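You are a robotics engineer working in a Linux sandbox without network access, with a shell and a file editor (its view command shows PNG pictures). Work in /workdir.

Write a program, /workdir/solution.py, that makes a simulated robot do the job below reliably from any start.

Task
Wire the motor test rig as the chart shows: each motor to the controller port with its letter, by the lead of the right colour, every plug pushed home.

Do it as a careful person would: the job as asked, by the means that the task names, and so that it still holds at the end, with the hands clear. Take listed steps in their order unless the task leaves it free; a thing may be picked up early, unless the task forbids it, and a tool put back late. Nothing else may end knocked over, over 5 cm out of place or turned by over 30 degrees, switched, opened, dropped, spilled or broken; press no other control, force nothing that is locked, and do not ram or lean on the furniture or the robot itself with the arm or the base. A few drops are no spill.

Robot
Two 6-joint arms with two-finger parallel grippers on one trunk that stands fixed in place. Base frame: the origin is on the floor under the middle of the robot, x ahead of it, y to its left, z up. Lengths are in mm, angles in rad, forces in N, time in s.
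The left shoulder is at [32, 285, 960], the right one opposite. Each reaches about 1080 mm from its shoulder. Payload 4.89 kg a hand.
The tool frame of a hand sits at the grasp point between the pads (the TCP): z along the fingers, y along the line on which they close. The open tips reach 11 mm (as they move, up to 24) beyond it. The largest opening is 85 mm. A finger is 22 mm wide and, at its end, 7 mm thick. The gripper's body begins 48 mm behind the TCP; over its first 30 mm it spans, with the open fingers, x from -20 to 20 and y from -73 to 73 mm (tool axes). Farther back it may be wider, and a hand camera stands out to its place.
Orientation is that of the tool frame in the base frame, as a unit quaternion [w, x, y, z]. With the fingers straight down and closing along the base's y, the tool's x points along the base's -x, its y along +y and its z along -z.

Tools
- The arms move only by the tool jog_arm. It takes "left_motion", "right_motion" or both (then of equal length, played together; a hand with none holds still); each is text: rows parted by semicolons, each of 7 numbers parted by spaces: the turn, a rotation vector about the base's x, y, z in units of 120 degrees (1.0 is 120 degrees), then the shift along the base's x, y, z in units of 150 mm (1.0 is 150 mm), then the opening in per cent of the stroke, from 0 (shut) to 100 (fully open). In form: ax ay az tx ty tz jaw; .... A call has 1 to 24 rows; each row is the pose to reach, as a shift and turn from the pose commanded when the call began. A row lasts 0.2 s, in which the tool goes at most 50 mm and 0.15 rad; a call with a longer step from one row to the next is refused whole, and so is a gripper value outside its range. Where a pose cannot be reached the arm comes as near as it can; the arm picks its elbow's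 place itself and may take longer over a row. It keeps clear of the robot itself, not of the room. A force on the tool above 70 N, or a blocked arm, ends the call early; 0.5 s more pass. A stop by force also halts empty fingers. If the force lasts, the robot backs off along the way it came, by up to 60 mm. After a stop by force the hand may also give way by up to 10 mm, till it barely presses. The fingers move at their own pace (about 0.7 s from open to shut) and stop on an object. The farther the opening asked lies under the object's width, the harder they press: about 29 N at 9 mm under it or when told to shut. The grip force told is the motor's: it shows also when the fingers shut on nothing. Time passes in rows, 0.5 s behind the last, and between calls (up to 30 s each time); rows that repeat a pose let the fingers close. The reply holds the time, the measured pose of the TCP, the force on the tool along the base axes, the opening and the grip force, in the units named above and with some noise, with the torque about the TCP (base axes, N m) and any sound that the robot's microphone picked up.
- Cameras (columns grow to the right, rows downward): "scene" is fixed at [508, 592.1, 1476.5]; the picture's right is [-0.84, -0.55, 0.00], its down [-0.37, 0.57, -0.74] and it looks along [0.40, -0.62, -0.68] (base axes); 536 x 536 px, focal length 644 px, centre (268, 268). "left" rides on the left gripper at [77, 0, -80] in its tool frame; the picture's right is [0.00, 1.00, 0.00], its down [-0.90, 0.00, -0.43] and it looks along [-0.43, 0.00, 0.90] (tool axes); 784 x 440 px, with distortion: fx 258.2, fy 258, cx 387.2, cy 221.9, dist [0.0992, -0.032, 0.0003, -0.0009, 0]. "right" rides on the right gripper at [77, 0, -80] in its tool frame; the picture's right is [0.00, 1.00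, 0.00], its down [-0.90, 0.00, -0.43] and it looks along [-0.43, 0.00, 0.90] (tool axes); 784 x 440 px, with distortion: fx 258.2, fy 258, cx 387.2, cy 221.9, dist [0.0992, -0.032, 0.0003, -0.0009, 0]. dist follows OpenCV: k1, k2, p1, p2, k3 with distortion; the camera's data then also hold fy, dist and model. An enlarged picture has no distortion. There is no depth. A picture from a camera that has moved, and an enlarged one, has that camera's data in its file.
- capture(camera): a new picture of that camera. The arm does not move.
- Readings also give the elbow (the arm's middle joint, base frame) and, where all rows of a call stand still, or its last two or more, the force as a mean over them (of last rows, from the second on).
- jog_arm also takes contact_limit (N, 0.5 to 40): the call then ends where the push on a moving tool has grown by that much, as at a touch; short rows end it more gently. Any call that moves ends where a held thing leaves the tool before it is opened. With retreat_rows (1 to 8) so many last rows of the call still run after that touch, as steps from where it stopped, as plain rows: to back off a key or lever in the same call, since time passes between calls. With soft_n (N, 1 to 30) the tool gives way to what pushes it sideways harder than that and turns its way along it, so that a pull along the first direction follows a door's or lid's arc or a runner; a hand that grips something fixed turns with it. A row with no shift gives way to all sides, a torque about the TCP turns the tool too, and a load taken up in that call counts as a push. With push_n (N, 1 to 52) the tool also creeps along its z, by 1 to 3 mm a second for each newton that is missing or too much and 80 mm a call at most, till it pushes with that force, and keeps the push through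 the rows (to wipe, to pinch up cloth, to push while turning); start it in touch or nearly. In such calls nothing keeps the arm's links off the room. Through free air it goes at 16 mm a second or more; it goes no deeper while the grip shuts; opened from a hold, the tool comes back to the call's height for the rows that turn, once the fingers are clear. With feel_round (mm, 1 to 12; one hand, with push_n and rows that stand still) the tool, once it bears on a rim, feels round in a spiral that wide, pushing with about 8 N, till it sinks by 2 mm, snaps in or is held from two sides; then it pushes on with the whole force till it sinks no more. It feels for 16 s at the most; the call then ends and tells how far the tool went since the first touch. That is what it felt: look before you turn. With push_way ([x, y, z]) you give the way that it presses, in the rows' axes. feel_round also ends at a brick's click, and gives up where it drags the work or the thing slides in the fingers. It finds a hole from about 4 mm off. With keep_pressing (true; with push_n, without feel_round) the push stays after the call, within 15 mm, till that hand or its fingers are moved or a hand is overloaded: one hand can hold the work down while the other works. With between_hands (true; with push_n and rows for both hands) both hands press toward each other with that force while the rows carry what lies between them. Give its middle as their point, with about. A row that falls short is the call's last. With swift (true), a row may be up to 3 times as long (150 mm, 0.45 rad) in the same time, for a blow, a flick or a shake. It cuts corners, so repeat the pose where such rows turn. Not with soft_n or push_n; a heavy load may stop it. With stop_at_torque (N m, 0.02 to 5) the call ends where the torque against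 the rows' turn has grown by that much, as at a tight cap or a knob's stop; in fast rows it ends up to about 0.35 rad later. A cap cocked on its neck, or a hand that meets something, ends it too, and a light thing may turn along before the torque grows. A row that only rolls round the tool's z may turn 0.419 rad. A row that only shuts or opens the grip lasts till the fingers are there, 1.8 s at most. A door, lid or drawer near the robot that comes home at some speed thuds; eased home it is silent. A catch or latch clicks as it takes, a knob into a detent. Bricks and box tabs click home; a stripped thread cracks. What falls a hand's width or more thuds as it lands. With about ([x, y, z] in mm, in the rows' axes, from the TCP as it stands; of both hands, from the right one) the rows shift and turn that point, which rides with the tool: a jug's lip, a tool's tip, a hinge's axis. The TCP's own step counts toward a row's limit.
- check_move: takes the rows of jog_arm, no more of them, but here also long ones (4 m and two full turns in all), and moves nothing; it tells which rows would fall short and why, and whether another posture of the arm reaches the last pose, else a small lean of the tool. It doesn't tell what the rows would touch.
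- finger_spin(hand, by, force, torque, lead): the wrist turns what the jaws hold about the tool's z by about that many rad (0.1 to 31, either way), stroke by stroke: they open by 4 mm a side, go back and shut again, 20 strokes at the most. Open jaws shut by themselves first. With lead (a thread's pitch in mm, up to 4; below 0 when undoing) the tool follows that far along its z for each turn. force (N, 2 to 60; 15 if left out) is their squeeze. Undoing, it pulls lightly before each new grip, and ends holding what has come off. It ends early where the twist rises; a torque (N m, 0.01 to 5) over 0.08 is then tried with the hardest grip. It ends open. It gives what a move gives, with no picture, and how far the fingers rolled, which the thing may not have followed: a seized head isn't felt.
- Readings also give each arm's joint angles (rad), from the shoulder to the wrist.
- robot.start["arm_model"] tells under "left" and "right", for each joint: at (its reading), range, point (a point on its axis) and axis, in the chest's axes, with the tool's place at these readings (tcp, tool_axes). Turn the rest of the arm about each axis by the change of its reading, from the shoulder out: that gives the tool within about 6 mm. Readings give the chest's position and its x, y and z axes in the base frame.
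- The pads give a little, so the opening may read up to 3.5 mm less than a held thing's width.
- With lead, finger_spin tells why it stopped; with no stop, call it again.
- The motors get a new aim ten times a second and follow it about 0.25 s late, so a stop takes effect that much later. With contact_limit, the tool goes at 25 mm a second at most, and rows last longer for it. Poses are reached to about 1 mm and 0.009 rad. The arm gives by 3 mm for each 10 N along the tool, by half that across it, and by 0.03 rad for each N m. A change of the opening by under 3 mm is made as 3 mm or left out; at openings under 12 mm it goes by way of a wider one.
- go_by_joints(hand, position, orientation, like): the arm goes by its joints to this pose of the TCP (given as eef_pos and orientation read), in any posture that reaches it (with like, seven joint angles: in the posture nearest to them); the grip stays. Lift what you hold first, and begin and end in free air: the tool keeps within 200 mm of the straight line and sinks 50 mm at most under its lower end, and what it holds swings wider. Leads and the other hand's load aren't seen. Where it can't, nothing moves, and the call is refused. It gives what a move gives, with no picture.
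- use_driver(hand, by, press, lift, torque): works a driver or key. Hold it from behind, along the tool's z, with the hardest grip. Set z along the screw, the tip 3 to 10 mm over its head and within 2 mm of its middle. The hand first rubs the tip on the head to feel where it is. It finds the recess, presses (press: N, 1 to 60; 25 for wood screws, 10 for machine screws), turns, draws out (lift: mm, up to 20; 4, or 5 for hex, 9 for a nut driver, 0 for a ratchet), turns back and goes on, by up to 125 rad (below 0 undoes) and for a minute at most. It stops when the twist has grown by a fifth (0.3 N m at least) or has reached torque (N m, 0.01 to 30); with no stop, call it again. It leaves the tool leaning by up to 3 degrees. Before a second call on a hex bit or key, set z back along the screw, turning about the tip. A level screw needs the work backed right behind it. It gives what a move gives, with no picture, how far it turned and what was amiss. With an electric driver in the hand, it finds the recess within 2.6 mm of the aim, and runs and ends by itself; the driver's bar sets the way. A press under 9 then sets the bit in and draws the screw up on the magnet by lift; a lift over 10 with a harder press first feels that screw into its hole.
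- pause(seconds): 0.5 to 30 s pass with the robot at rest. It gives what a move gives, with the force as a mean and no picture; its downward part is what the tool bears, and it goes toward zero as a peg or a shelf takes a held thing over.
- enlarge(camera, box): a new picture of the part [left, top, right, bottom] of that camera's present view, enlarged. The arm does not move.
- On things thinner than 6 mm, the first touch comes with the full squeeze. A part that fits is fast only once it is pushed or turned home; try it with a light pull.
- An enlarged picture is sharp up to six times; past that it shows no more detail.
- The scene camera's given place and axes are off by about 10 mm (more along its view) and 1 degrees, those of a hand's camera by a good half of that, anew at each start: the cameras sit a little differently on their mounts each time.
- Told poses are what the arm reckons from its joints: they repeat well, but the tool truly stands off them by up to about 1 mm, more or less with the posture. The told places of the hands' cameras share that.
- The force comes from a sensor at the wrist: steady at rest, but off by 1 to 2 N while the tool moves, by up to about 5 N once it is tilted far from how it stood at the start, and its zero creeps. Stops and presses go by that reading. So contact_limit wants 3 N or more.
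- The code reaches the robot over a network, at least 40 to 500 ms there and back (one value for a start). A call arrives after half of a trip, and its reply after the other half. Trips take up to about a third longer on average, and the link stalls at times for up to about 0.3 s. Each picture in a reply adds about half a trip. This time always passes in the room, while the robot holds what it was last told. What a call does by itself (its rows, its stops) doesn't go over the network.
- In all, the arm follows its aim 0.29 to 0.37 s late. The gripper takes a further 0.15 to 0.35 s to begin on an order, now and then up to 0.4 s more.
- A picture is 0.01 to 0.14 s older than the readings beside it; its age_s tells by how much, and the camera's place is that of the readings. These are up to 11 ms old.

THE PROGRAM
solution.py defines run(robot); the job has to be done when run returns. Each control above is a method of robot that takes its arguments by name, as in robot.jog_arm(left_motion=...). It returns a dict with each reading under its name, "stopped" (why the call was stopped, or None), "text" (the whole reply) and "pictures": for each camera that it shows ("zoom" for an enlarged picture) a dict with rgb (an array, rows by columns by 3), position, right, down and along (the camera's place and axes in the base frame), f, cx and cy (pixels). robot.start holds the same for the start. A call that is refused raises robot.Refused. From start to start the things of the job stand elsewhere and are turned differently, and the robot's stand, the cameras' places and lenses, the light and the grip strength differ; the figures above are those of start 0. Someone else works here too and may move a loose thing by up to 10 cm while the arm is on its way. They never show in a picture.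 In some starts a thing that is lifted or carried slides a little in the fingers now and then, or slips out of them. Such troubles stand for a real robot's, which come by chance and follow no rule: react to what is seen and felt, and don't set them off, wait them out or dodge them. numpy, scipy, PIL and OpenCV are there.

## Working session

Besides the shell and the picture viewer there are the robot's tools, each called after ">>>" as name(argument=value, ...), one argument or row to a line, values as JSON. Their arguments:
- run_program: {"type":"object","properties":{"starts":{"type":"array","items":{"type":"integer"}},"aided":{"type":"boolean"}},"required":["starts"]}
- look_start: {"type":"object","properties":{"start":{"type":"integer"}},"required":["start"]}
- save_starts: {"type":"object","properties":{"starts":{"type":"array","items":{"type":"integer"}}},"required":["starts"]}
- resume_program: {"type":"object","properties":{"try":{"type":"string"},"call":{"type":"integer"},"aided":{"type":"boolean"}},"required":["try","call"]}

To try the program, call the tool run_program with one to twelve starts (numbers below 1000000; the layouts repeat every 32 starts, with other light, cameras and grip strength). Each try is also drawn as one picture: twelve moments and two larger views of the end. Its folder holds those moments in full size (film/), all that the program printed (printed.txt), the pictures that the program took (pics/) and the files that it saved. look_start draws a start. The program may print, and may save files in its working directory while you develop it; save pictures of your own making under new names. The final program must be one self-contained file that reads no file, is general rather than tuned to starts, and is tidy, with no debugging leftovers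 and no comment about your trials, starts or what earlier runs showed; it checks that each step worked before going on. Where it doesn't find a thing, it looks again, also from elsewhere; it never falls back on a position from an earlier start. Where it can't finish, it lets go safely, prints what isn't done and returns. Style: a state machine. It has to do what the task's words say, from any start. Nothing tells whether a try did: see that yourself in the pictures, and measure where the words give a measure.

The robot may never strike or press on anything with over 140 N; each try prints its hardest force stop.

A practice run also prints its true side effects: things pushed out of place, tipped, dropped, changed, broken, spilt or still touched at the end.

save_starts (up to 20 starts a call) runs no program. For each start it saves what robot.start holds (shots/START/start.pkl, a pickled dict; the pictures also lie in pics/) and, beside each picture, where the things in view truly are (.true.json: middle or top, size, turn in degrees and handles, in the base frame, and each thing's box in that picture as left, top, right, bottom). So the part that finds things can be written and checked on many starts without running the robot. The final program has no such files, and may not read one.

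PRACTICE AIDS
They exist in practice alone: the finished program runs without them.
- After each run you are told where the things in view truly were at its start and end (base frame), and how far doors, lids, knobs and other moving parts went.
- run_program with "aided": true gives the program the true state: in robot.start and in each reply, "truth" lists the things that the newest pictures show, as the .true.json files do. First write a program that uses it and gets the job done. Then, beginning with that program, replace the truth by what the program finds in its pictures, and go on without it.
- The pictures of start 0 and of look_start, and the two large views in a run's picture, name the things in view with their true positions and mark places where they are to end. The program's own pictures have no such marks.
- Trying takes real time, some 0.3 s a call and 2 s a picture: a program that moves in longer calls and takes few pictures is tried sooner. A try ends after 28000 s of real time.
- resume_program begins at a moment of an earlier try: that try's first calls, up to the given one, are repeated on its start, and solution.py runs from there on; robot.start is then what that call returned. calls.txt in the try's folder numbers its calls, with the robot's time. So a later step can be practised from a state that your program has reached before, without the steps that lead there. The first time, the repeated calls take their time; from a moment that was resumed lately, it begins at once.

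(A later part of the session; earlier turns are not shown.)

```bash
cd /workdir && wc -l src/*.py && cat src/a_core.py
```

```text
  408 src/a_core.py
  142 src/b_rig.py
  114 src/c_chart.py
  114 src/d_leads.py
  102 src/dev.py
  111 src/e_room.py
  219 src/f_plug.py
  390 src/h_job.py
    9 src/main.py
   32 src/probe1.py
   32 src/probe2.py
    5 src/probe3.py
   34 src/probe4.py
   15 src/probe5.py
   15 src/probe6.py
 1742 total
"""Wire the motor test rig as its chart shows.

The left hand reads the rig and the chart. Then, lead by lead: the right hand
lifts the lead off the bench, the left hand takes the plug that hangs from it,
the right hand takes the cord just above the other plug, the left hand pushes
its plug into the controller, takes the other one over and pushes it into the
motor. Lengths are in mm and angles in rad, in the robot's base frame.
"""
import collections
import functools
import itertools
import math

import cv2
import numpy as np
from scipy import ndimage
from scipy.optimize import least_squares, linear_sum_assignment
from scipy.spatial.transform import Rotation

X, Y, Z = np.eye(3)
DEG = math.pi / 180
HANDS = ("left", "right")


class Setback(Exception):
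    """A step did not work; the state machine decides what comes next."""


# ---------------------------------------------------------------- geometry

def unit(v):
    v = np.asarray(v, float)
    return v / (np.linalg.norm(v) + 1e-12)


def norm(v):
    return float(np.linalg.norm(v))


def cross(a, b):
    return np.array([a[1] * b[2] - a[2] * b[1], a[2] * b[0] - a[0] * b[2], a[0] * b[1] - a[1] * b[0]])


def heading(angle):
    return np.array([math.cos(angle), math.sin(angle), 0.0])


def azimuth(v):
    return math.atan2(v[1], v[0])


def wrap(angle, period=2 * math.pi):
    return (angle + period / 2) % period - period / 2


def turn(rotvec):
    return cv2.Rodrigues(np.asarray(rotvec, float).reshape(3, 1))[0]


def turn_between(a, b):
    """Rotation vector that carries the axes a onto the axes b."""
    return Rotation.from_matrix(b @ a.T).as_rotvec()


def axes(z, x):
    """Right-handed axes with this z, and their x as near to the given one as can be."""
    z = unit(z)
    x = unit(x - z * (z @ x))
    return np.column_stack([x, cross(z, x), z])


def leaning(toward, lean):
    """Tool axes: fingers down, swung toward an azimuth by lean, the camera trailing."""
    return turn(Z * toward) @ turn(-Y * lean) @ np.diag([-1.0, 1.0, -1.0])


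class Pose:
    def __init__(self, p, R):
        self.p, self.R = np.asarray(p, float), np.asarray(R, float)

    def __matmul__(self, other):
        return Pose(self.p + self.R @ other.p, self.R @ other.R)

    def inverse(self):
        return Pose(-self.R.T @ self.p, self.R.T)

    def to_world(self, points):
        return np.asarray(points, float) @ self.R.T + self.p

    def to_local(self, points):
        return (np.asarray(points, float) - self.p) @ self.R

    def shifted(self, v):
        return Pose(self.p + v, self.R)

    def backed(self, distance):
        return self.shifted(-distance * self.R[:, 2])

    def turned(self, rotvec, about):
        Q = turn(rotvec)
        return Pose(about + Q @ (self.p - about), Q @ self.R)

    def toward(self, other, share):
        return Pose(self.p + share * (other.p - self.p), turn(share * turn_between(self.R, other.R)) @ self.R)


# ---------------------------------------------------------------- the arms

SHOULDER = np.array([60.0, -420.0, 960.0])  # of the right arm; the left one is its mirror image
UPPER_ARM, FOREARM, ARM_OFFSET, WRIST, TOOL = 425.0, 392.0, 134.0, 100.0, 242.0
JOINT_LOW = np.array([-2.9, -1.6, 0.25, -1.05, 0.25, -2.98])
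JOINT_HIGH = np.array([2.9, 1.9, 2.75, 4.65, 2.5, 2.98])
MIRROR = {"left": np.diag([1.0, -1.0, 1.0]), "right": np.eye(3)}
STROKE = 85.0
TIP = 23.7  # how far nearly shut fingers reach beyond the TCP
FINGER_BALLS = 20  # so many of hand_balls() belong to the fingers
CAMERA = Pose([77.0, 0.0, -80.0], axes([-0.43, 0, 0.90], Y))


def joints_for(hand, pose):
    """Joint angles for a tool pose in the arm's usual posture, or None if out of range."""
    M = MIRROR[hand]
    R = M @ pose.R @ M
    w = M @ pose.p - TOOL * R[:, 2] - SHOULDER
    if math.hypot(w[0], w[1]) <= ARM_OFFSET:
        return None
    pan = azimuth(w) - math.asin(ARM_OFFSET / math.hypot(w[0], w[1]))
    ahead, aside = heading(pan), heading(pan + math.pi / 2)
    u = unit(cross(R[:, 2], aside))
    x, z = (w - WRIST * u) @ ahead, (w - WRIST * u)[2]
    bend = (x * x + z * z - UPPER_ARM ** 2 - FOREARM ** 2) / (2 * UPPER_ARM * FOREARM)
    if abs(bend) > 1:
        return None
    elbow = math.acos(bend)
    lift = math.atan2(x, z) - math.atan2(FOREARM * math.sin(elbow), UPPER_ARM + FOREARM * bend)
    pitch = wrap(lift + elbow - math.atan2(-u[2], u @ ahead) - 1.8) + 1.8
    q = np.array([pan, lift, elbow, pitch, math.acos(np.clip(R[:, 2] @ aside, -1, 1)),
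                  math.atan2(u @ R[:, 1], -u @ R[:, 0])])
    return q if np.all(q > JOINT_LOW) and np.all(q < JOINT_HIGH) else None


def ease(hand, pose):
    """How far the joints stay from their limits at a tool pose; below zero if it is out of reach."""
    q = joints_for(hand, pose)
    return -1.0 if q is None else float(min((q - JOINT_LOW).min(), (JOINT_HIGH - q).min()))


def arm_at(hand, q):
    """The tool pose, and the elbow and the three wrist joints, at these joint angles."""
    ahead, aside = heading(q[0]), heading(q[0] + math.pi / 2)
    elbow = SHOULDER + 7 * aside + UPPER_ARM * (math.sin(q[1]) * ahead + math.cos(q[1]) * Z)
    first = elbow + FOREARM * (math.sin(q[1] + q[2]) * ahead + math.cos(q[1] + q[2]) * Z)
    second = first + (ARM_OFFSET - 7) * aside
    u = math.cos(q[1] + q[2] - q[3]) * ahead - math.sin(q[1] + q[2] - q[3]) * Z
    along = math.cos(q[4]) * aside + math.sin(q[4]) * cross(aside, u)
    third = second + WRIST * u
    M = MIRROR[hand]
    R = axes(along, -u) @ turn(Z * q[5])
    return Pose(M @ (third + TOOL * along), M @ R @ M), np.array([elbow, first, second, third]) @ M


@functools.lru_cache(maxsize=64)
def hand_balls(gap):
    """Balls (x, y, z, radius; tool frame) that cover the gripper and its camera."""
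    y, tip = gap / 2, TIP - 12.7 * (gap / STROKE) ** 2.5
    finger = [(x, y + 3.5, tip - d, 5) for x in (-6, 6) for d in (5, 13, 21)]
    finger += [(0, y + 10, tip - 30, 13), (0, y + 15, tip - 48, 17), (0, 0.75 * y + 24, -45, 21), (0, 42, -66, 25)]
    body = [(0, 0, -68, 27), (-40, 0, -96, 26), (82, 0, -92, 21), (55, 0, -108, 10)]
    body += [(0, 0, z, 42) for z in (-118, -160, -200)]
    return np.array(finger + [(x, -s, z, r) for x, s, z, r in finger] + body, float)


def placed(pose, balls):
    return np.column_stack([pose.to_world(balls[:, :3]), balls[:, 3]])


def arm_balls(hand, pose, gap, q=None):
    """Balls (x, y, z, radius; base frame) that cover hand, wrist and forearm, or None if out of reach."""
    q = joints_for(hand, pose) if q is None else q
    if q is None:
        return None
    elbow, first, second, third = arm_at(hand, q)[1]
    links = [first + s * (elbow - first) for s in (0, 0.2, 0.4, 0.6)]
    links += [(first + second) / 2, second, (second + third) / 2, third, third + 0.2 * (third - pose.p)]
    return np.vstack([placed(pose, hand_balls(gap)), np.column_stack([links, np.full(len(links), 55.0)])])


def room_between(a, b):
    return float((np.linalg.norm(a[:, None, :3] - b[:, :3], axis=2) - a[:, 3:] - b[:, 3]).min())


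def room_to_box(balls, frame, half):
    return float((np.linalg.norm(np.maximum(np.abs(frame.to_local(balls[:, :3])) - half, 0), axis=1)
                  - balls[:, 3]).min())


def route(hand, start, goal, q_start):
    """The way between two tool poses as a function of 0..1: straight if the joints allow it."""
    q_goal = joints_for(hand, goal)
    if q_goal is None:
        raise Setback(f"a pose is out of the {hand} arm's reach")
    steps = [q_start] + [joints_for(hand, start.toward(goal, s)) for s in np.linspace(0, 1, 17)[1:]]
    short = norm(goal.p - start.p) < 40 and norm(turn_between(start.R, goal.R)) < 0.2
    if short or all(q is not None for q in steps) and np.abs(np.diff(steps, axis=0)).max() < 0.5:
        return lambda s: start.toward(goal, s)

    def by_joints(s):
        pose = arm_at(hand, q_start + s * (q_goal - q_start))[0]
        straight = Pose(start.p + s * (goal.p - start.p), pose.R)
        return straight if on_line else pose

    swept = [Pose(start.p + s * (goal.p - start.p), arm_at(hand, q_start + s * (q_goal - q_start))[0].R)
             for s in np.linspace(0, 1, 25)[1:]]
    steps = [q_start] + [joints_for(hand, pose) for pose in swept]
    on_line = all(q is not None for q in steps) and np.abs(np.diff(steps, axis=0)).max() < 0.5
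    return by_joints


# ---------------------------------------------------------------- pictures

RING = np.array([heading(a) for a in np.arange(12) * math.pi / 6])
WHITE = 200.0  # pictures are balanced so that lit white plastic reads this


class View:
    """An undistorted picture, with the pose of the camera that took it."""

    def __init__(self, picture, offset, mount, white):
        self.rgb = (picture["rgb"] * (WHITE / white)).astype(np.float32)
        self.told = Pose(picture["position"] - offset, axes(picture["along"], np.asarray(picture["right"])))
        self.f = float(picture["f"])
        self.centre = np.array([picture["cx"], picture["cy"]]) - 0.5
        self.pose = self.told @ mount
        self.clear = np.ones(self.rgb.shape[:2], np.float32)

    def project(self, points):
        v = self.pose.to_local(points)
        return v[..., :2] / np.maximum(v[..., 2:], 1.0) * self.f + self.centre

    def rays(self, pixels):
        flat = (np.asarray(pixels, float) - self.centre) / self.f
        return np.concatenate([flat, np.ones(flat.shape[:-1] + (1,))], -1) @ self.pose.R.T

    def on_level(self, pixels, z):
        rays = self.rays(pixels)
        return self.pose.p + rays * (z - self.pose.p[2]) / np.minimum(rays[..., 2:], -1e-3)

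    def hide(self, balls):
        """Rule out the parts of the picture that these balls cover."""
        for *centre, radius in balls:
            v = self.pose.to_local(centre)
            if v[2] > radius + 5:
                rim = centre + (radius + 2.5) * RING @ axes(centre - self.pose.p, self.pose.R[:, 0]).T
                cv2.fillConvexPoly(self.clear, np.clip(self.project(rim), -9999, 9999).astype(np.int32), 0)

    def shows(self, points):
        uv = self.project(points)
        return np.all((uv >= 1) & (uv <= np.array(self.clear.shape[::-1]) - 2), -1) & (sample(self.clear, uv) > 0.5)

    def scale(self, point):
        """Pixels per mm at a point."""
        return self.f / max(self.pose.to_local(point)[2], 1.0)

    def sample(self, points, image=None):
        return sample(self.rgb if image is None else image, self.project(points))


def sample(image, pixels):
    """Bilinear look-up at any array of pixel positions."""
    flat = np.asarray(pixels, np.float32).reshape(-1, 2)
    padded = np.pad(flat, ((0, -len(flat) % 512), (0, 0))).reshape(-1, 512, 2)
    out = cv2.remap(image, padded, None, cv2.INTER_LINEAR, borderMode=cv2.BORDER_REPLICATE)
    return out.reshape((-1,) + image.shape[2:])[:len(flat)].reshape(np.shape(pixels)[:-1] + image.shape[2:])


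def sheet(centre, right, down, width, height, step):
    """A grid of points on a flat rectangle, as rows by columns."""
    u, v = np.meshgrid(np.arange(-width / 2, width / 2, step), np.arange(-height / 2, height / 2, step))
    return centre + u[..., None] * right + v[..., None] * down


def blur(image, sigma):
    return cv2.GaussianBlur(image, (0, 0), sigma)


def disc(radius):
    size = 2 * max(1, int(round(radius))) + 1
    return cv2.getStructuringElement(cv2.MORPH_ELLIPSE, (size, size))


# ---------------------------------------------------------------- the robot

class Hands:
    """Moves the arms to absolute poses and takes pictures with the hand cameras."""

    def __init__(self, robot):
        self.robot = robot
        self.reply = robot.start
        self.lens = {h: robot.start["pictures"][h] for h in HANDS}
        self.mount = {h: Pose(np.zeros(3), np.eye(3)) for h in HANDS}
        self.white = {h: np.full(3, WHITE) for h in HANDS}
        self.offsets = {h: [self.lens[h]["position"] - (self.measured(h) @ CAMERA).p] for h in HANDS}
        self.aim = {h: self.measured(h) for h in HANDS}
        self.opening = {h: min(STROKE, self.gap(h)) for h in HANDS}

    def measured(self, hand):
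        w, x, y, z = self.reply[hand + "_orientation"]
        return Pose(self.reply[hand + "_eef_pos"], Rotation.from_quat([x, y, z, w]).as_matrix())

    def gap(self, hand):
        return self.reply[hand + "_finger_gap"]

    def force(self, hand):
        return np.array(self.reply[hand + "_ft_force"])

    def joints(self, hand):
        return np.array(self.reply[hand + "_joint angles"])[[0, 1, 3, 4, 5, 6]]

    def play(self, paths, **options):
        """One jog_arm call through lists of poses. Returns why it stopped early, or None."""
        for hand, path in paths.items():
            aim = self.aim[hand]
            rows = [[*turn_between(aim.R, pose.R) / (120 * DEG), *(pose.p - aim.p) / 150,
                     100 * self.opening[hand] / STROKE] for pose in path]
            options[hand + "_motion"] = "; ".join(" ".join(f"{v:.5f}" for v in row) for row in rows)
        try:
            self.reply = self.robot.jog_arm(**options)
        except self.robot.Refused as refusal:
            raise Setback(f"a move was refused: {refusal}")
        for hand, path in paths.items():
            crept = self.reply["stopped"] or "push_n" in options
            self.aim[hand] = self.measured(hand) if crept else path[-1]
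        return self.reply["stopped"]

    def go(self, left=None, right=None, speed=220.0, rest=0):
        """Glide one or both hands to their goals; a way that is blocked is a setback."""
        goals = {h: g for h, g in zip(HANDS, (left, right)) if g is not None}
        ways = {h: route(h, self.aim[h], g, self.joints(h)) for h, g in goals.items()}
        shares = np.linspace(0, 1, 25)
        cost = np.zeros(24)
        for way in ways.values():
            poses = [way(s) for s in shares]
            cost = np.maximum(cost, [max(norm(b.p - a.p) / (0.2 * speed), norm(turn_between(a.R, b.R)) / 0.13)
                                     for a, b in zip(poses, poses[1:])])
        total = np.r_[0, np.cumsum(cost + 1e-6)]
        ramp = [0.5] if total[-1] > 1.5 else []
        pace = np.cumsum(ramp + [1.0] * max(1, math.ceil(total[-1] - len(ramp))) + ramp)
        rows = list(np.interp(pace / pace[-1] * total[-1], total, shares)) + [1.0] * rest
        for part in np.array_split(rows, math.ceil(len(rows) / 24)):
            stopped = self.play({h: [way(s) for s in part] for h, way in ways.items()})
            if stopped:
                raise Setback(f"a move ended early: {stopped}")
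        for hand, goal in goals.items():
            if norm(self.measured(hand).p - goal.p) > 6:
                raise Setback(f"the {hand} arm did not get where it should")

    def move(self, hand, goal, **options):
        self.go(**{hand: goal}, **options)

    def feel(self, hand, goal, limit=4.0):
        """Creep straight toward a goal. Returns whether something was touched on the way."""
        start = self.aim[hand]
        rows = min(24, max(1, math.ceil(norm(goal.p - start.p) / 5)))
        return bool(self.play({hand: [start.toward(goal, (i + 1) / rows) for i in range(rows)]},
                              contact_limit=limit))

    def settle(self, hand, goal):
        """Go to a pose close by and take out what the arm is off by."""
        self.move(hand, goal, speed=60.0, rest=2)
        now = self.measured(hand)
        if norm(now.p - goal.p) > 0.35:
            self.move(hand, self.aim[hand].shifted(goal.p - now.p), rest=2)

    def jaws(self, hand, opening):
        self.opening[hand] = opening
        self.play({hand: [self.aim[hand]] * 3})
        return self.gap(hand)

    def wait(self, seconds=0.5):
        self.reply = self.robot.pause(seconds=seconds)

    def camera(self, hand):
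        return self.measured(hand) @ CAMERA @ self.mount[hand]

    def look(self, hand, target, width):
        """An enlarged picture round a point, about width mm wide there."""
        lens = self.lens[hand]
        rows, columns = lens["rgb"].shape[:2]
        v = self.camera(hand).to_local(target)
        flat = v[:2] / max(v[2], 1.0)
        r2 = min(flat @ flat, 2.0)
        middle = flat * (1 + lens["dist"][0] * r2 + lens["dist"][1] * r2 * r2) * lens["f"] + [lens["cx"], lens["cy"]]
        half = np.clip(width / 2 * lens["f"] / max(v[2], 1.0), columns / 12, columns / 2) * np.array([1, rows / columns])
        middle = np.clip(middle, half, np.array([columns, rows]) - half)
        box = [int(round(c)) for c in (*(middle - half), *(middle + half))]
        picture = self.robot.enlarge(camera=hand, box=box)["pictures"]["zoom"]
        # The told places of camera and tool differ by a steady bit; pictures are put in the tool's reckoning.
        self.offsets[hand].append(picture["position"] - (self.measured(hand) @ CAMERA).p)
        view = View(picture, np.median(self.offsets[hand], axis=0), self.mount[hand], self.white[hand])
        view.hide(placed(self.measured(hand), hand_balls(self.gap(hand))[:FINGER_BALLS]))
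        return view


def viewpoint(target, toward, lean, distance, above=0.0):
    """A tool pose whose camera sees the target at this distance, that much above its picture's middle."""
    R = leaning(toward, lean)
    sight = R @ CAMERA.R @ turn(X * above) @ Z
    return Pose(target - distance * sight - R @ CAMERA.p, R)
```

```bash
cd /workdir && cat src/b_rig.py src/c_chart.py
```

```text
# ---------------------------------------------------------------- the rig

BENCH_HEIGHT = 750.0  # first guess; the rig's sockets give the measured one
PORT_PITCH, MOTOR_PITCH, ROW_GAP = 36.0, 57.0, 60.0
PORT_HEIGHT, MOTOR_HEIGHT = 44.0, 68.0
# Socket mouths, ports first, from left to right. Rig frame: on the bench under the middle port, x to the motors.
SOCKETS = np.array([(0, PORT_PITCH * k, PORT_HEIGHT) for k in (2, 1, 0, -1, -2)]
                   + [(ROW_GAP, MOTOR_PITCH * k, MOTOR_HEIGHT) for k in (2, 1, 0, -1, -2)])
RIG_CORNERS = np.array([(x, y, z) for x, z in ((-41, 0), (-41, 12), (35, 70), (112, 70), (112, 0)) for y in (-147, 147)])
# Middles and half sizes of the board, the controller, its ports and the motors.
RIG_BOXES = [((35, 0, 5), (76, 146, 5)), ((-10, 0, 17), (25, 100, 17)), ((0, 0, 22), (10, 82, 22)),
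             ((72, 0, 31), (26, 138, 31)), ((60, 0, 34), (10, 124, 34))]


def find_slots(view):
    """Pixel middles of the dark, convex holes in bright patches."""
    grey = blur(view.rgb.min(2), 0.7)
    reach = int(view.f / 25) | 1
    bright = (grey > 0.58 * cv2.dilate(grey, np.ones((reach, reach), np.uint8))) & (grey > 40)
    contours, tree = cv2.findContours(bright.astype(np.uint8), cv2.RETR_CCOMP, cv2.CHAIN_APPROX_NONE)
    middles = []
    for contour, links in zip(contours, tree[0] if contours else ()):
        m = cv2.moments(contour)
        size = m["m00"] / view.f ** 2
        if links[3] >= 0 and 1e-4 < size < 8e-3 and m["m00"] > 0.88 * cv2.contourArea(cv2.convexHull(contour)):
            middles.append((m["m10"] / m["m00"], m["m01"] / m["m00"]))
    return np.array(middles).reshape(-1, 2)


def match_slots(view, slots, rig, tolerance):
    """The sockets that have a slot within tolerance (mm) of where they should show, and those slots."""
    if not len(slots):
        return np.zeros(0, int), slots
    sockets = rig.to_world(SOCKETS)
    apart = np.linalg.norm(view.project(sockets)[:, None] - slots, axis=2) / view.scale(sockets.mean(0))
    seen = np.flatnonzero(apart.min(1) < tolerance)
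    return seen, slots[apart.argmin(1)[seen]]


def pair_slots(view, rig):
    """Like match_slots, for a camera or a rig that may be off by some 30 mm."""
    slots = find_slots(view)
    expected = view.project(rig.to_world(SOCKETS))
    scale = view.scale(rig.to_world(SOCKETS.mean(0)))
    shifts = sorted((s - e for s in slots for e in expected if norm(s - e) < 34 * scale), key=norm) or [np.zeros(2)]
    shift = max(shifts, key=lambda d: len(match_slots(view, slots - d, rig, 7)[0]))
    seen, pixels = match_slots(view, slots - shift, rig, 7)
    if len(seen) < 5 or seen.min() > 4 or seen.max() < 5:
        return seen[:0], pixels[:0]
    warp = cv2.estimateAffine2D(pixels + shift, expected[seen], ransacReprojThreshold=2.5 * scale)[0]
    if warp is None:
        return seen[:0], pixels[:0]
    seen, pixels = match_slots(view, slots @ warp[:, :2].T + warp[:, 2], rig, 3)
    return seen, np.linalg.solve(warp[:, :2], (pixels - warp[:, 2]).T).T


def rig_frame(x):
    return Pose(x[:3], turn(Z * x[3]))


def spot_rig(view):
    """The rig's frame from one picture, or None."""
    slots = find_slots(view)
    best, most = None, 6
    for bench in BENCH_HEIGHT + np.array([0, -25, 25, -50, 50]):
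        points = view.on_level(slots, bench + PORT_HEIGHT)
            for steps in (2, 3, 4):
                if abs(norm(a - b) / steps - PORT_PITCH) > 2.5:
                    continue
                for first in range(5 - steps):
                    middle = a + (b - a) * (2 - first) / steps
                    x = np.r_[middle[:2], bench, azimuth(a - b) - math.pi / 2]
                    count = len(match_slots(view, slots, rig_frame(x), 7)[0])
                    if count > most:
                        best, most = x, count
    if best is None:
        return None
    seen, pixels = match_slots(view, slots, rig_frame(best), 7)
    return rig_frame(least_squares(lambda x: (view.project(rig_frame(x).to_world(SOCKETS[seen])) - pixels).ravel(),
                                   best, loss="soft_l1").x)


def calibrate(views, rig):
    """Fit the rig's frame and how the cameras sit on their mounts to pictures (hand, view) of the slots."""
    matches = [(hand, view, *pair_slots(view, rig)) for hand, view in views]
    matches = [m for m in matches if len(m[2]) >= 5]
    if sum(m[0] == "left" for m in matches) < 3 or sum(m[0] == "right" for m in matches) < 1:
        raise Setback("too few pictures show the rig's sockets")

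    def mounts(x):
        return {h: Pose(m[:3], turn(m[3:] / 300)) for h, m in zip(HANDS, x[4:].reshape(2, 6))}

    def misfit(x):
        sockets, mount, out = rig_frame(x).to_world(SOCKETS), mounts(x), []
        for hand, view, seen, pixels in matches:
            view.pose = view.told @ mount[hand]
            out.append((view.project(sockets[seen]) - pixels).ravel() * (1.0 if hand == "left" else 0.3))
        return np.concatenate(out + [0.15 * x[4:]])

    fit = least_squares(misfit, np.r_[rig.p, azimuth(rig.R[:, 0]), np.zeros(12)], loss="soft_l1", x_scale="jac")
    if np.median(np.abs(misfit(fit.x))) > 1.2:
        raise Setback("the pictures of the rig do not agree")
    return rig_frame(fit.x), mounts(fit.x)


def socket_white(views, rig):
    """The colour in which these pictures show the white sockets."""
    rims = rig.to_world(SOCKETS[:, None] + [[0, 6, 0], [0, -6, 0]]).reshape(-1, 3)
    return np.median(np.vstack([view.sample(rims[view.shows(rims)]) for view in views]), axis=0)


def track_rig(view, rig, empty):
    """The rig's frame, brought up to date by the slots of its empty sockets, and the sockets that were seen."""
    slots, empty = find_slots(view), np.array(empty)
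    if not len(slots):
        return rig, []
    sockets, yaw = rig.to_world(SOCKETS[empty]), azimuth(rig.R[:, 0])
    found = np.array([view.on_level(slots, z) for z in sockets[:, 2]])

    def pairs(x):
        apart = np.linalg.norm(found - rig_frame(x).to_world(SOCKETS[empty])[:, None], axis=2)
        seen = np.flatnonzero(apart.min(1) < 4.5)
        return seen, found[seen, apart.argmin(1)[seen]]

    def merit(x):
        moved = norm(x[:3] - rig.p) + 100 * abs(x[3] - yaw)
        return len(pairs(x)[0]) - moved / 150 - 1.1 * (moved > 12)

    guesses = [np.r_[rig.p, yaw]]
    for k, spin in itertools.product(range(len(empty)), np.arange(-30, 31, 2) * DEG):
        origins = found[k] - turn(Z * (yaw + spin)) @ SOCKETS[empty[k]]
        guesses += [np.r_[origin, yaw + spin] for origin in origins if norm(origin - rig.p) < 140]
    best = max(guesses, key=merit)
    seen, points = pairs(best)
    if not len(seen):
        return rig, []
    flat = least_squares(lambda v: np.r_[(rig_frame([*v[:2], rig.p[2], v[2]]).to_world(SOCKETS[empty[seen]]) - points).ravel(),
                                         20 * (v[2] - best[3])], best[[0, 1, 3]], loss="soft_l1", x_scale=[1, 1, 0.01]).x
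    return rig_frame([*flat[:2], rig.p[2], flat[2]]), list(empty[seen])


# ---------------------------------------------------------------- letters and the chart

STROKES = {"X": [(0, 0, 1, 1), (1, 0, 0, 1)],
           "Y": [(0, 0, .5, .55), (1, 0, .5, .55), (.5, .55, .5, 1)],
           "Z": [(0, 0, 1, 0), (1, .05, 0, .95), (0, 1, 1, 1)],
           "E": [(0, 0, 0, 1), (0, 0, 1, 0), (0, .5, .9, .5), (0, 1, 1, 1)],
           "F": [(0, 0, 0, 1), (0, 0, 1, 0), (0, .52, .9, .52)]}
LETTERS = list(STROKES)
COLOURS = {"red": (.8, .11, .12), "green": (.19, .57, .24), "blue": (.12, .29, .78), "yellow": (.97, .82, .17),
           "white": (1, 1, 1)}
TILE_SPAN, TILE_PITCH = 300.0, 42.3  # between the chart's two columns of letter tiles, and between its rows


def glyph_vector(mask):
    cut = mask[rows.min():rows.max() + 1, columns.min():columns.max() + 1].astype(np.float32)
    small = blur(cv2.resize(cut, (20, 20), interpolation=cv2.INTER_AREA), 1.0)
    return unit(small.ravel() - small.mean())


def letter_scores(ink):
    """How well the main mark in an upright patch (ink is high) fits each letter."""
    rows, columns = ink.shape
    core = ink[rows // 5:-rows // 5, columns // 5:-columns // 5]
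    labels, count = ndimage.label(ink > np.mean(np.percentile(core, [8, 92])))
    inner = labels[rows // 4:-rows // 4, columns // 4:-columns // 4]
    if not count or not inner.any():
        return np.zeros(len(LETTERS))
    mark = glyph_vector(labels == np.bincount(inner[inner > 0]).argmax())
    scores = []
    for letter in LETTERS:
        fits = []
        for width in (34, 60):
            drawn = np.zeros((100, 100), np.uint8)
            for x0, y0, x1, y1 in STROKES[letter]:
                cv2.line(drawn, (int(15 + x0 * width), int(15 + y0 * 70)), (int(15 + x1 * width), int(15 + y1 * 70)), 1, 14)
            fits.append(glyph_vector(drawn) @ mark)
        scores.append(max(fits))
    return np.array(scores)


def assign(scores, names, least, what):
    """Give each row of scores its own name; every one has to be a clear reading."""
    rows, columns = linear_sum_assignment(-scores)
    if scores[rows, columns].min() < least or np.sum(scores.argmax(1) != columns) > 1:
        raise Setback(f"could not read {what}")
    return [names[c] for c in columns]


def read_rig(views, rig):
    """The letters of the five ports and of the five motors, from left to right."""
    right, back = -rig.R[:, 1], rig.R[:, 0]
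    ports, motors = np.zeros((2, len(views), 5, len(LETTERS)))
    for (n, view), k in itertools.product(enumerate(views), range(5)):
        patch = sheet(rig.to_world(SOCKETS[k] + [-20, 0, -9]), right, -back, 17, 19, 0.3)
        if view.shows(patch).all():
            ports[n, k] = letter_scores(view.sample(patch).mean(2))
        patch = sheet(rig.to_world(SOCKETS[5 + k] + [-12, 0, -32]), right, -Z, 19, 19, 0.3)
        if view.shows(patch).all() and (view.pose.p - patch[0, 0]) @ back < -60:
            motors[n, k] = letter_scores(-view.sample(patch).mean(2))
    return (assign(ports.max(0), LETTERS, 0.5, "the ports' letters"),
            assign(motors.max(0), LETTERS, 0.5, "the motors' letters"))


def find_tiles(view):
    """Pixel middles of the chart's letter tiles as five rows (top first) of two (left first)."""
    rgb = blur(view.rgb, 0.8)
    paper = cv2.dilate(rgb.mean(2), np.ones((61, 61), np.uint8))
    dark = (rgb.max(2) + np.ptp(rgb, axis=2) < 0.55 * paper).astype(np.uint8)
    contours, tree = cv2.findContours(cv2.morphologyEx(dark, cv2.MORPH_OPEN, disc(1)), cv2.RETR_CCOMP,
                                      cv2.CHAIN_APPROX_NONE)
    tiles = []
    for contour, links in zip(contours, tree[0] if contours else ()):
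        m = cv2.moments(contour)
        if links[3] < 0 <= links[2] and 1e-3 < m["m00"] / view.f ** 2 < 5e-2:
            sides = cv2.minAreaRect(contour)[1]
            if m["m00"] > 0.7 * sides[0] * sides[1] and max(sides) < 2.6 * min(sides):
                tiles.append((m["m10"] / m["m00"], m["m01"] / m["m00"]))
    tiles, columns = np.array(tiles).reshape(-1, 2), []
    height = view.rays(tiles)[:, 2] / np.linalg.norm(view.rays(tiles), axis=1)
    for top, bottom in itertools.permutations(range(len(tiles)), 2):
        line = tiles[bottom] - tiles[top]
        share = (tiles - tiles[top]) @ line / (line @ line)
        off = np.linalg.norm(tiles - tiles[top] - share[:, None] * line, axis=1)
        on = np.flatnonzero((off < 0.03 * norm(line)) & (share > -0.01) & (share < 1.01))
        if height[top] > height[bottom] and len(on) == 5 and np.abs(np.diff(np.sort(share[on])) - 0.25).max() < 0.09:
            columns.append(tiles[on[np.argsort(share[on])]])
    if len(columns) != 2:
        raise Setback("could not find the chart")
    if cross(view.rays(columns[0][2]), view.rays(columns[1][2]))[2] > 0:
        columns.reverse()
    return np.stack(columns, axis=1)


def read_chart(view):
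    """The lead colour for each letter, and the chart's frame (x right, y down the sheet)."""
    pixels = find_tiles(view)
    tiles = np.array([[(side * TILE_SPAN / 2, row * TILE_PITCH, 0) for side in (-1, 1)] for row in range(-2, 3)])
    lens = np.array([[view.f, 0, view.centre[0]], [0, view.f, view.centre[1]], [0, 0, 1]])
    _, rotvec, shift = cv2.solvePnP(tiles.reshape(-1, 3), pixels.reshape(-1, 2), lens, None)
    chart = view.pose @ Pose(shift.ravel(), turn(rotvec))
    right, down = chart.R[:, 0], chart.R[:, 1]
    letters, colours = [], []
    for row in tiles:
        letters.append(np.mean([letter_scores(view.sample(sheet(tile, right, down, 30, 35, 0.5)).mean(2))
                                for tile in chart.to_world(row)], axis=0))
        band = np.median(view.sample(sheet(chart.to_world(row.mean(0)), right, down, 220, 36, 1.5)), axis=1)
        tints = band / np.percentile(band, 90, axis=0)
        stripe = tints[np.argsort(np.ptp(tints, axis=1))[-4:]].mean(0)
        colours.append([unit(stripe) @ unit(c) for c in COLOURS.values()])
    return dict(zip(assign(np.array(letters), LETTERS, 0.5, "the chart's letters"),
                    assign(np.array(colours), list(COLOURS), 0.9, "the chart's colours"))), chart
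```

```bash
cd /workdir && cat src/d_leads.py src/e_room.py
```

```text
# ---------------------------------------------------------------- leads on the bench

def hue_gap(rgb, colour):
    """Angle between each pixel's colour and a given one."""
    length = np.linalg.norm(rgb, axis=-1) + 1e-3
    return np.arccos(np.clip(rgb @ unit(colour).astype(np.float32) / length, -1, 1))


def ground(level, scale):
    """The median of a 0..1 image over some 50 mm round each pixel."""
    shrink = min(1.0, 0.5 / scale)
    small = cv2.resize(np.clip(level, 0, 1) * 255, None, fx=shrink, fy=shrink, interpolation=cv2.INTER_AREA)
    small = cv2.medianBlur(small.astype(np.uint8), max(3, int(50 * scale * shrink) | 1))
    return cv2.resize(small.astype(np.float32) / 255, level.shape[::-1])


def lead_map(rgb, colour, scale):
    """How much each pixel looks like a slim thing of this colour (0..1), at scale pixels per mm."""
    rgb = blur(rgb, max(0.6, 0.4 * scale))
    gap = hue_gap(rgb, COLOURS[colour])
    if colour == "white":
        level = rgb.min(2) / (1.3 * WHITE) / (1 + (gap / (7 * DEG)) ** 2)
        return np.clip(np.log((level + 0.02) / np.maximum(ground(level, scale) + 0.02, 0.18)) / 0.7, 0, 1)
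    level = np.clip(rgb.max(2) / (0.1 * WHITE) - 0.6, 0, 1) / (1 + (gap / (11 * DEG)) ** 4)
    return np.clip(level - ground(level, scale), 0, 1)


def spread(seeds, mask, limit=170):
    """Distance in pixels from the seeds, measured inside the mask."""
    distance = np.where(seeds, 0, limit).astype(np.float32)
    reached = seeds.astype(np.uint8)
    for step in range(1, limit):
        grown = cv2.dilate(reached, disc(1) if step % 3 else None) & mask
        distance[(grown > 0) & (reached == 0)] = step
        reached |= grown
    return distance


# Points along a cord; there, its azimuth toward the nearer plug, its straightness and its length to that plug;
# the leads that lie across it; how much it looks like a whole lead.
Lead = collections.namedtuple("Lead", "spots courses straight from_plug under score")


class BenchMap:
    """The bench from straight above, one pixel a mm, made from one picture."""

    def __init__(self, view, centre, rig):
        self.points = sheet(np.r_[centre[:2], rig.p[2] + 2], -Y, -X, 720, 520, 1.0)
        rgb, self.seen = view.sample(self.points), view.shows(self.points)
        outline = self.cells(view.on_level(view.project(rig.to_world(RIG_CORNERS)), rig.p[2]))
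        off_rig = cv2.fillConvexPoly(np.ones(self.seen.shape, np.uint8), cv2.convexHull(outline.astype(np.int32)), 0)
        self.seen &= off_rig > 0
        if self.seen.sum() < 2000:
            raise Setback("the picture does not show the bench")
        bench = np.median(rgb[self.seen & (hue_gap(rgb, COLOURS["white"]) < 12 * DEG)], axis=0)
        rgb[~self.seen] = bench
        self.maps = {c: lead_map(rgb, c, 1.0) for c in COLOURS}
        self.masks = {c: (m > 0.5).astype(np.uint8) for c, m in self.maps.items()}
        floor = (blur(rgb, 2.0) @ [1.0, -1.25, 0] > 0) & self.seen
        beyond = floor.sum(1) > np.maximum(0.55 * self.seen.sum(1), 40)
        self.edge = self.points[beyond, 0, 0].max(initial=0.0)
        self.clutter = np.maximum.reduce([cv2.dilate(m, disc(1)) for m in self.masks.values()]).astype(np.float32)

    def cells(self, points):
        """Column and row of points on the bench."""
        return (self.points[0, 0, :2] - np.asarray(points)[..., :2])[..., ::-1]

    def lead(self, colour):
        """The lead of a colour, or None if nothing in view looks like it."""
        own = cv2.morphologyEx(self.masks[colour], cv2.MORPH_CLOSE, disc(1))
        others = np.maximum.reduce([m for c, m in self.masks.items() if c != colour])
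        joined = own | cv2.dilate(others, disc(2)) & cv2.morphologyEx(cv2.dilate(own, disc(2)), cv2.MORPH_CLOSE, disc(9))
        thickness = cv2.distanceTransform(own, cv2.DIST_L2, 5)
        plugs = cv2.morphologyEx(own, cv2.MORPH_OPEN, disc(5))
        level = blur(self.maps[colour], 1.5)
        gy, gx = np.gradient(level)
        xx, yy, xy = blur(gx * gx, 4), blur(gy * gy, 4), blur(gx * gy, 4)
        across = 0.5 * np.arctan2(2 * xy, xx - yy)
        straight = np.hypot(xx - yy, 2 * xy) / (xx + yy + 1e-6)
        cell = np.stack(np.meshgrid(np.arange(own.shape[1]), np.arange(own.shape[0])), -1)
        step = np.stack([np.cos(across), np.sin(across)], -1)
        cord = ((level >= sample(level, cell + step)) & (level >= sample(level, cell - step)) & (straight > 0.5)
                & (thickness > 0.9) & (cv2.dilate(plugs, disc(3)) == 0))
        labels, count = ndimage.label(joined, np.ones((3, 3)))
        length, bulk = (np.bincount(labels[m > 0], minlength=count + 1) for m in (cord, plugs))
        score = np.minimum(length, 280) - 0.3 * np.abs(bulk - 600) - 1000 * (bulk < 120)
        score[0] = -np.inf
        best = score.argmax()
        if score[best] < -30 or length[best] < 70:
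            return None
        whole = (labels == best).astype(np.uint8)
        rows, columns = np.nonzero(whole)
        cut = np.s_[rows.min():rows.max() + 1, columns.min():columns.max() + 1]
        from_plug = np.zeros(own.shape)
        from_plug[cut] = spread(plugs[cut] & whole[cut], whole[cut])
        pieces = ndimage.label(own & whole, np.ones((3, 3)))[0]
        near = sum(cv2.dilate((pieces == n + 1).astype(np.uint8), disc(8)).astype(int)
                   for n in np.flatnonzero(np.bincount(pieces.ravel())[1:] > 25))
        under = {c for c, m in self.masks.items() if c != colour and np.sum(m & whole & (near > 1)) > 10}
        cord &= whole > 0
        spots, distance = self.points[cord], from_plug[cord]
        courses = -across[cord]
        apart = spots[None] - spots[:, None]
        ahead = apart[..., 0] * np.cos(courses)[:, None] + apart[..., 1] * np.sin(courses)[:, None]
        rising = np.sum(ahead * (distance - distance[:, None]) * (np.linalg.norm(apart, axis=2) < 8), axis=1) > 0
        return Lead(spots, wrap(courses + math.pi * rising), straight[cord], distance, under, score[best])

    def crowding(self, spot, course):
        """How much of the fingers' way round a spot on a cord is taken by leads (0..1)."""
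        across = heading(course + math.pi / 2)
        cells = self.cells([sheet(spot + side * 11.5 * across, across, heading(course), 12, 28, 2.0) for side in (-1, 1)])
        return float(np.mean(sample(self.clutter, cells)))


# ---------------------------------------------------------------- keeping clear

class Room:
    """What the arms must keep clear of: the bench, the rig, the chart and each other."""

    def __init__(self, hands, rig):
        self.hands, self.rig, self.chart = hands, rig, None

    def boxes(self):
        rig = self.rig
        out = [(rig @ Pose(middle, np.eye(3)), half) for middle, half in RIG_BOXES]
        out.append((Pose([rig.p[0] + 360, 0, rig.p[2] - 25], np.eye(3)), (500, 1500, 25)))
        if self.chart is None:
            out.append((Pose(rig.p + [350, -80, 170], np.eye(3)), (150, 260, 170)))
        else:
            out.append((self.chart @ Pose([0, -37, 0], np.eye(3)), (212, 152, 5)))
            out.append((Pose(np.r_[self.chart.p[:2] + [60, 0], rig.p[2] + 40], np.eye(3)), (110, 212, 40)))
        return out

    def clearance(self, hand, pose, gap=None, other=None, first=0):
        """Least distance of an arm (from its first ball on) to the room and to the other arm's balls."""
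        balls = arm_balls(hand, pose, self.hands.opening[hand] if gap is None else gap)
        if balls is None:
            return -100.0
        room = min(room_to_box(balls[first:], frame, half) for frame, half in self.boxes())
        return room if other is None else min(room, room_between(balls, other))

    def other_arm(self, hand):
        other = HANDS[hand == "left"]
        return arm_balls(other, self.hands.aim[other], self.hands.opening[other], self.hands.joints(other))

    def way_clearance(self, hand, stops, extra):
        other, least = np.vstack([self.other_arm(hand), extra]), np.inf
        q = self.hands.joints(hand)
        for start, goal in zip(stops, stops[1:]):
            if joints_for(hand, goal) is None:
                return -100.0
            way = route(hand, start, goal, q)
            q = joints_for(hand, goal)
            least = min([least] + [self.clearance(hand, way(s), other=other) for s in np.linspace(0, 1, 11)[1:]])
        return least

    def travel(self, hand, goal, avoid=np.zeros((0, 4)), **options):
        """Move one hand to a goal, by a detour if the straight way comes too near to something."""
        start = self.hands.aim[hand]
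        other = np.vstack([self.other_arm(hand), avoid])
        wanted = min(25.0, self.clearance(hand, goal, other=other) - 3,
                     max(self.clearance(hand, start, other=other) - 3, 2.0))
        middle = start.toward(goal, 0.5)
        outward = Y if hand == "left" else -Y
        detours = [[], [goal.backed(70)], [start.backed(70)], [start.backed(70), goal.backed(70)]]
        detours += [[middle.shifted(v)] for v in (100 * Z, -120 * X, 100 * Z - 120 * X, 150 * outward - 80 * X)]
        detours += [[start.shifted(v), goal.shifted(v)] for v in (100 * Z - 60 * X, -150 * X)]
        detours += [[start.backed(70), self.home(hand), goal.backed(70)], [self.home(hand)]]
        best, most = None, 0.0
        for detour in detours:
            clear = self.way_clearance(hand, [start] + detour + [goal], avoid)
            if clear > most:
                best, most = detour, clear
            if best is not None and most >= wanted:
                break
        if best is None:
            raise Setback(f"the {hand} arm has no free way")
        for stop in best:
            self.hands.move(hand, stop, speed=options.get("speed", 220.0))
        self.hands.move(hand, goal, **options)

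    def pair_clearance(self, left, right):
        """Least distance of both arms to the room and to each other at these two poses."""
        if min(ease("left", left), ease("right", right)) < 0.03:
            return -100.0
        balls = arm_balls("right", right, self.hands.opening["right"])
        return min(self.clearance("left", left, other=balls), self.clearance("right", right))

    def together(self, left, right, **options):
        """Move both hands at once, over a raised middle if the straight ways come too near to something."""
        hands = self.hands
        start = (hands.aim["left"], hands.aim["right"])
        wanted = min(15.0, self.pair_clearance(left, right) - 3, max(self.pair_clearance(*start) - 3, 2.0))
        middle = [a.toward(b, 0.5) for a, b in zip(start, (left, right))]
        best, most = None, 0.0
        for shifts in ([], [(-60 * X, -60 * X)], [(50 * Z - 50 * X,) * 2], [(-40 * X, -40 * X - 50 * Y)], [(-130 * X,) * 2]):
            stops = [start] + [[p.shifted(v) for p, v in zip(middle, pair)] for pair in shifts] + [(left, right)]
            clear = min(self.pair_clearance(a[0].toward(b[0], s), a[1].toward(b[1], s))
                        for a, b in zip(stops, stops[1:]) for s in np.linspace(0, 1, 9)[1:])
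            if clear > most:
                best, most = stops[1:], clear
            if best is not None and most >= wanted:
                break
        if best is None:
            raise Setback("the two arms have no free way")
        for stop in best:
            hands.go(*stop, **options)

    def home(self, hand):
        if hand == "left":
            return Pose([self.rig.p[0] - 200, 400, self.rig.p[2] + 290], leaning(0, 20 * DEG))
        return Pose([self.rig.p[0] - 200, -300, self.rig.p[2] + 290], leaning(0.2, 20 * DEG))

    def look_from(self, hand, target, toward, lean, distance, width, above=12 * DEG, avoid=np.zeros((0, 4))):
        """A picture of a target from the free viewpoint that is most like the one asked for."""
        other = np.vstack([self.other_arm(hand), avoid])
        changes = itertools.product((0, 8, -8, 16, -16, 24, 34), (0, 12, -12, 25, -25, 40, -40), (0, 30, 70, 130))
        for tilt, swing, back in sorted(changes, key=lambda c: abs(c[0]) + abs(c[1]) + 0.3 * c[2]):
            pose = viewpoint(target, toward + swing * DEG, lean + tilt * DEG, distance + back, above)
            if ease(hand, pose) > 0.06 and self.clearance(hand, pose, other=other) > 25:
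                self.travel(hand, pose, avoid, rest=2)
                return self.hands.look(hand, target, width)
        raise Setback(f"the {hand} camera has no free viewpoint")
```

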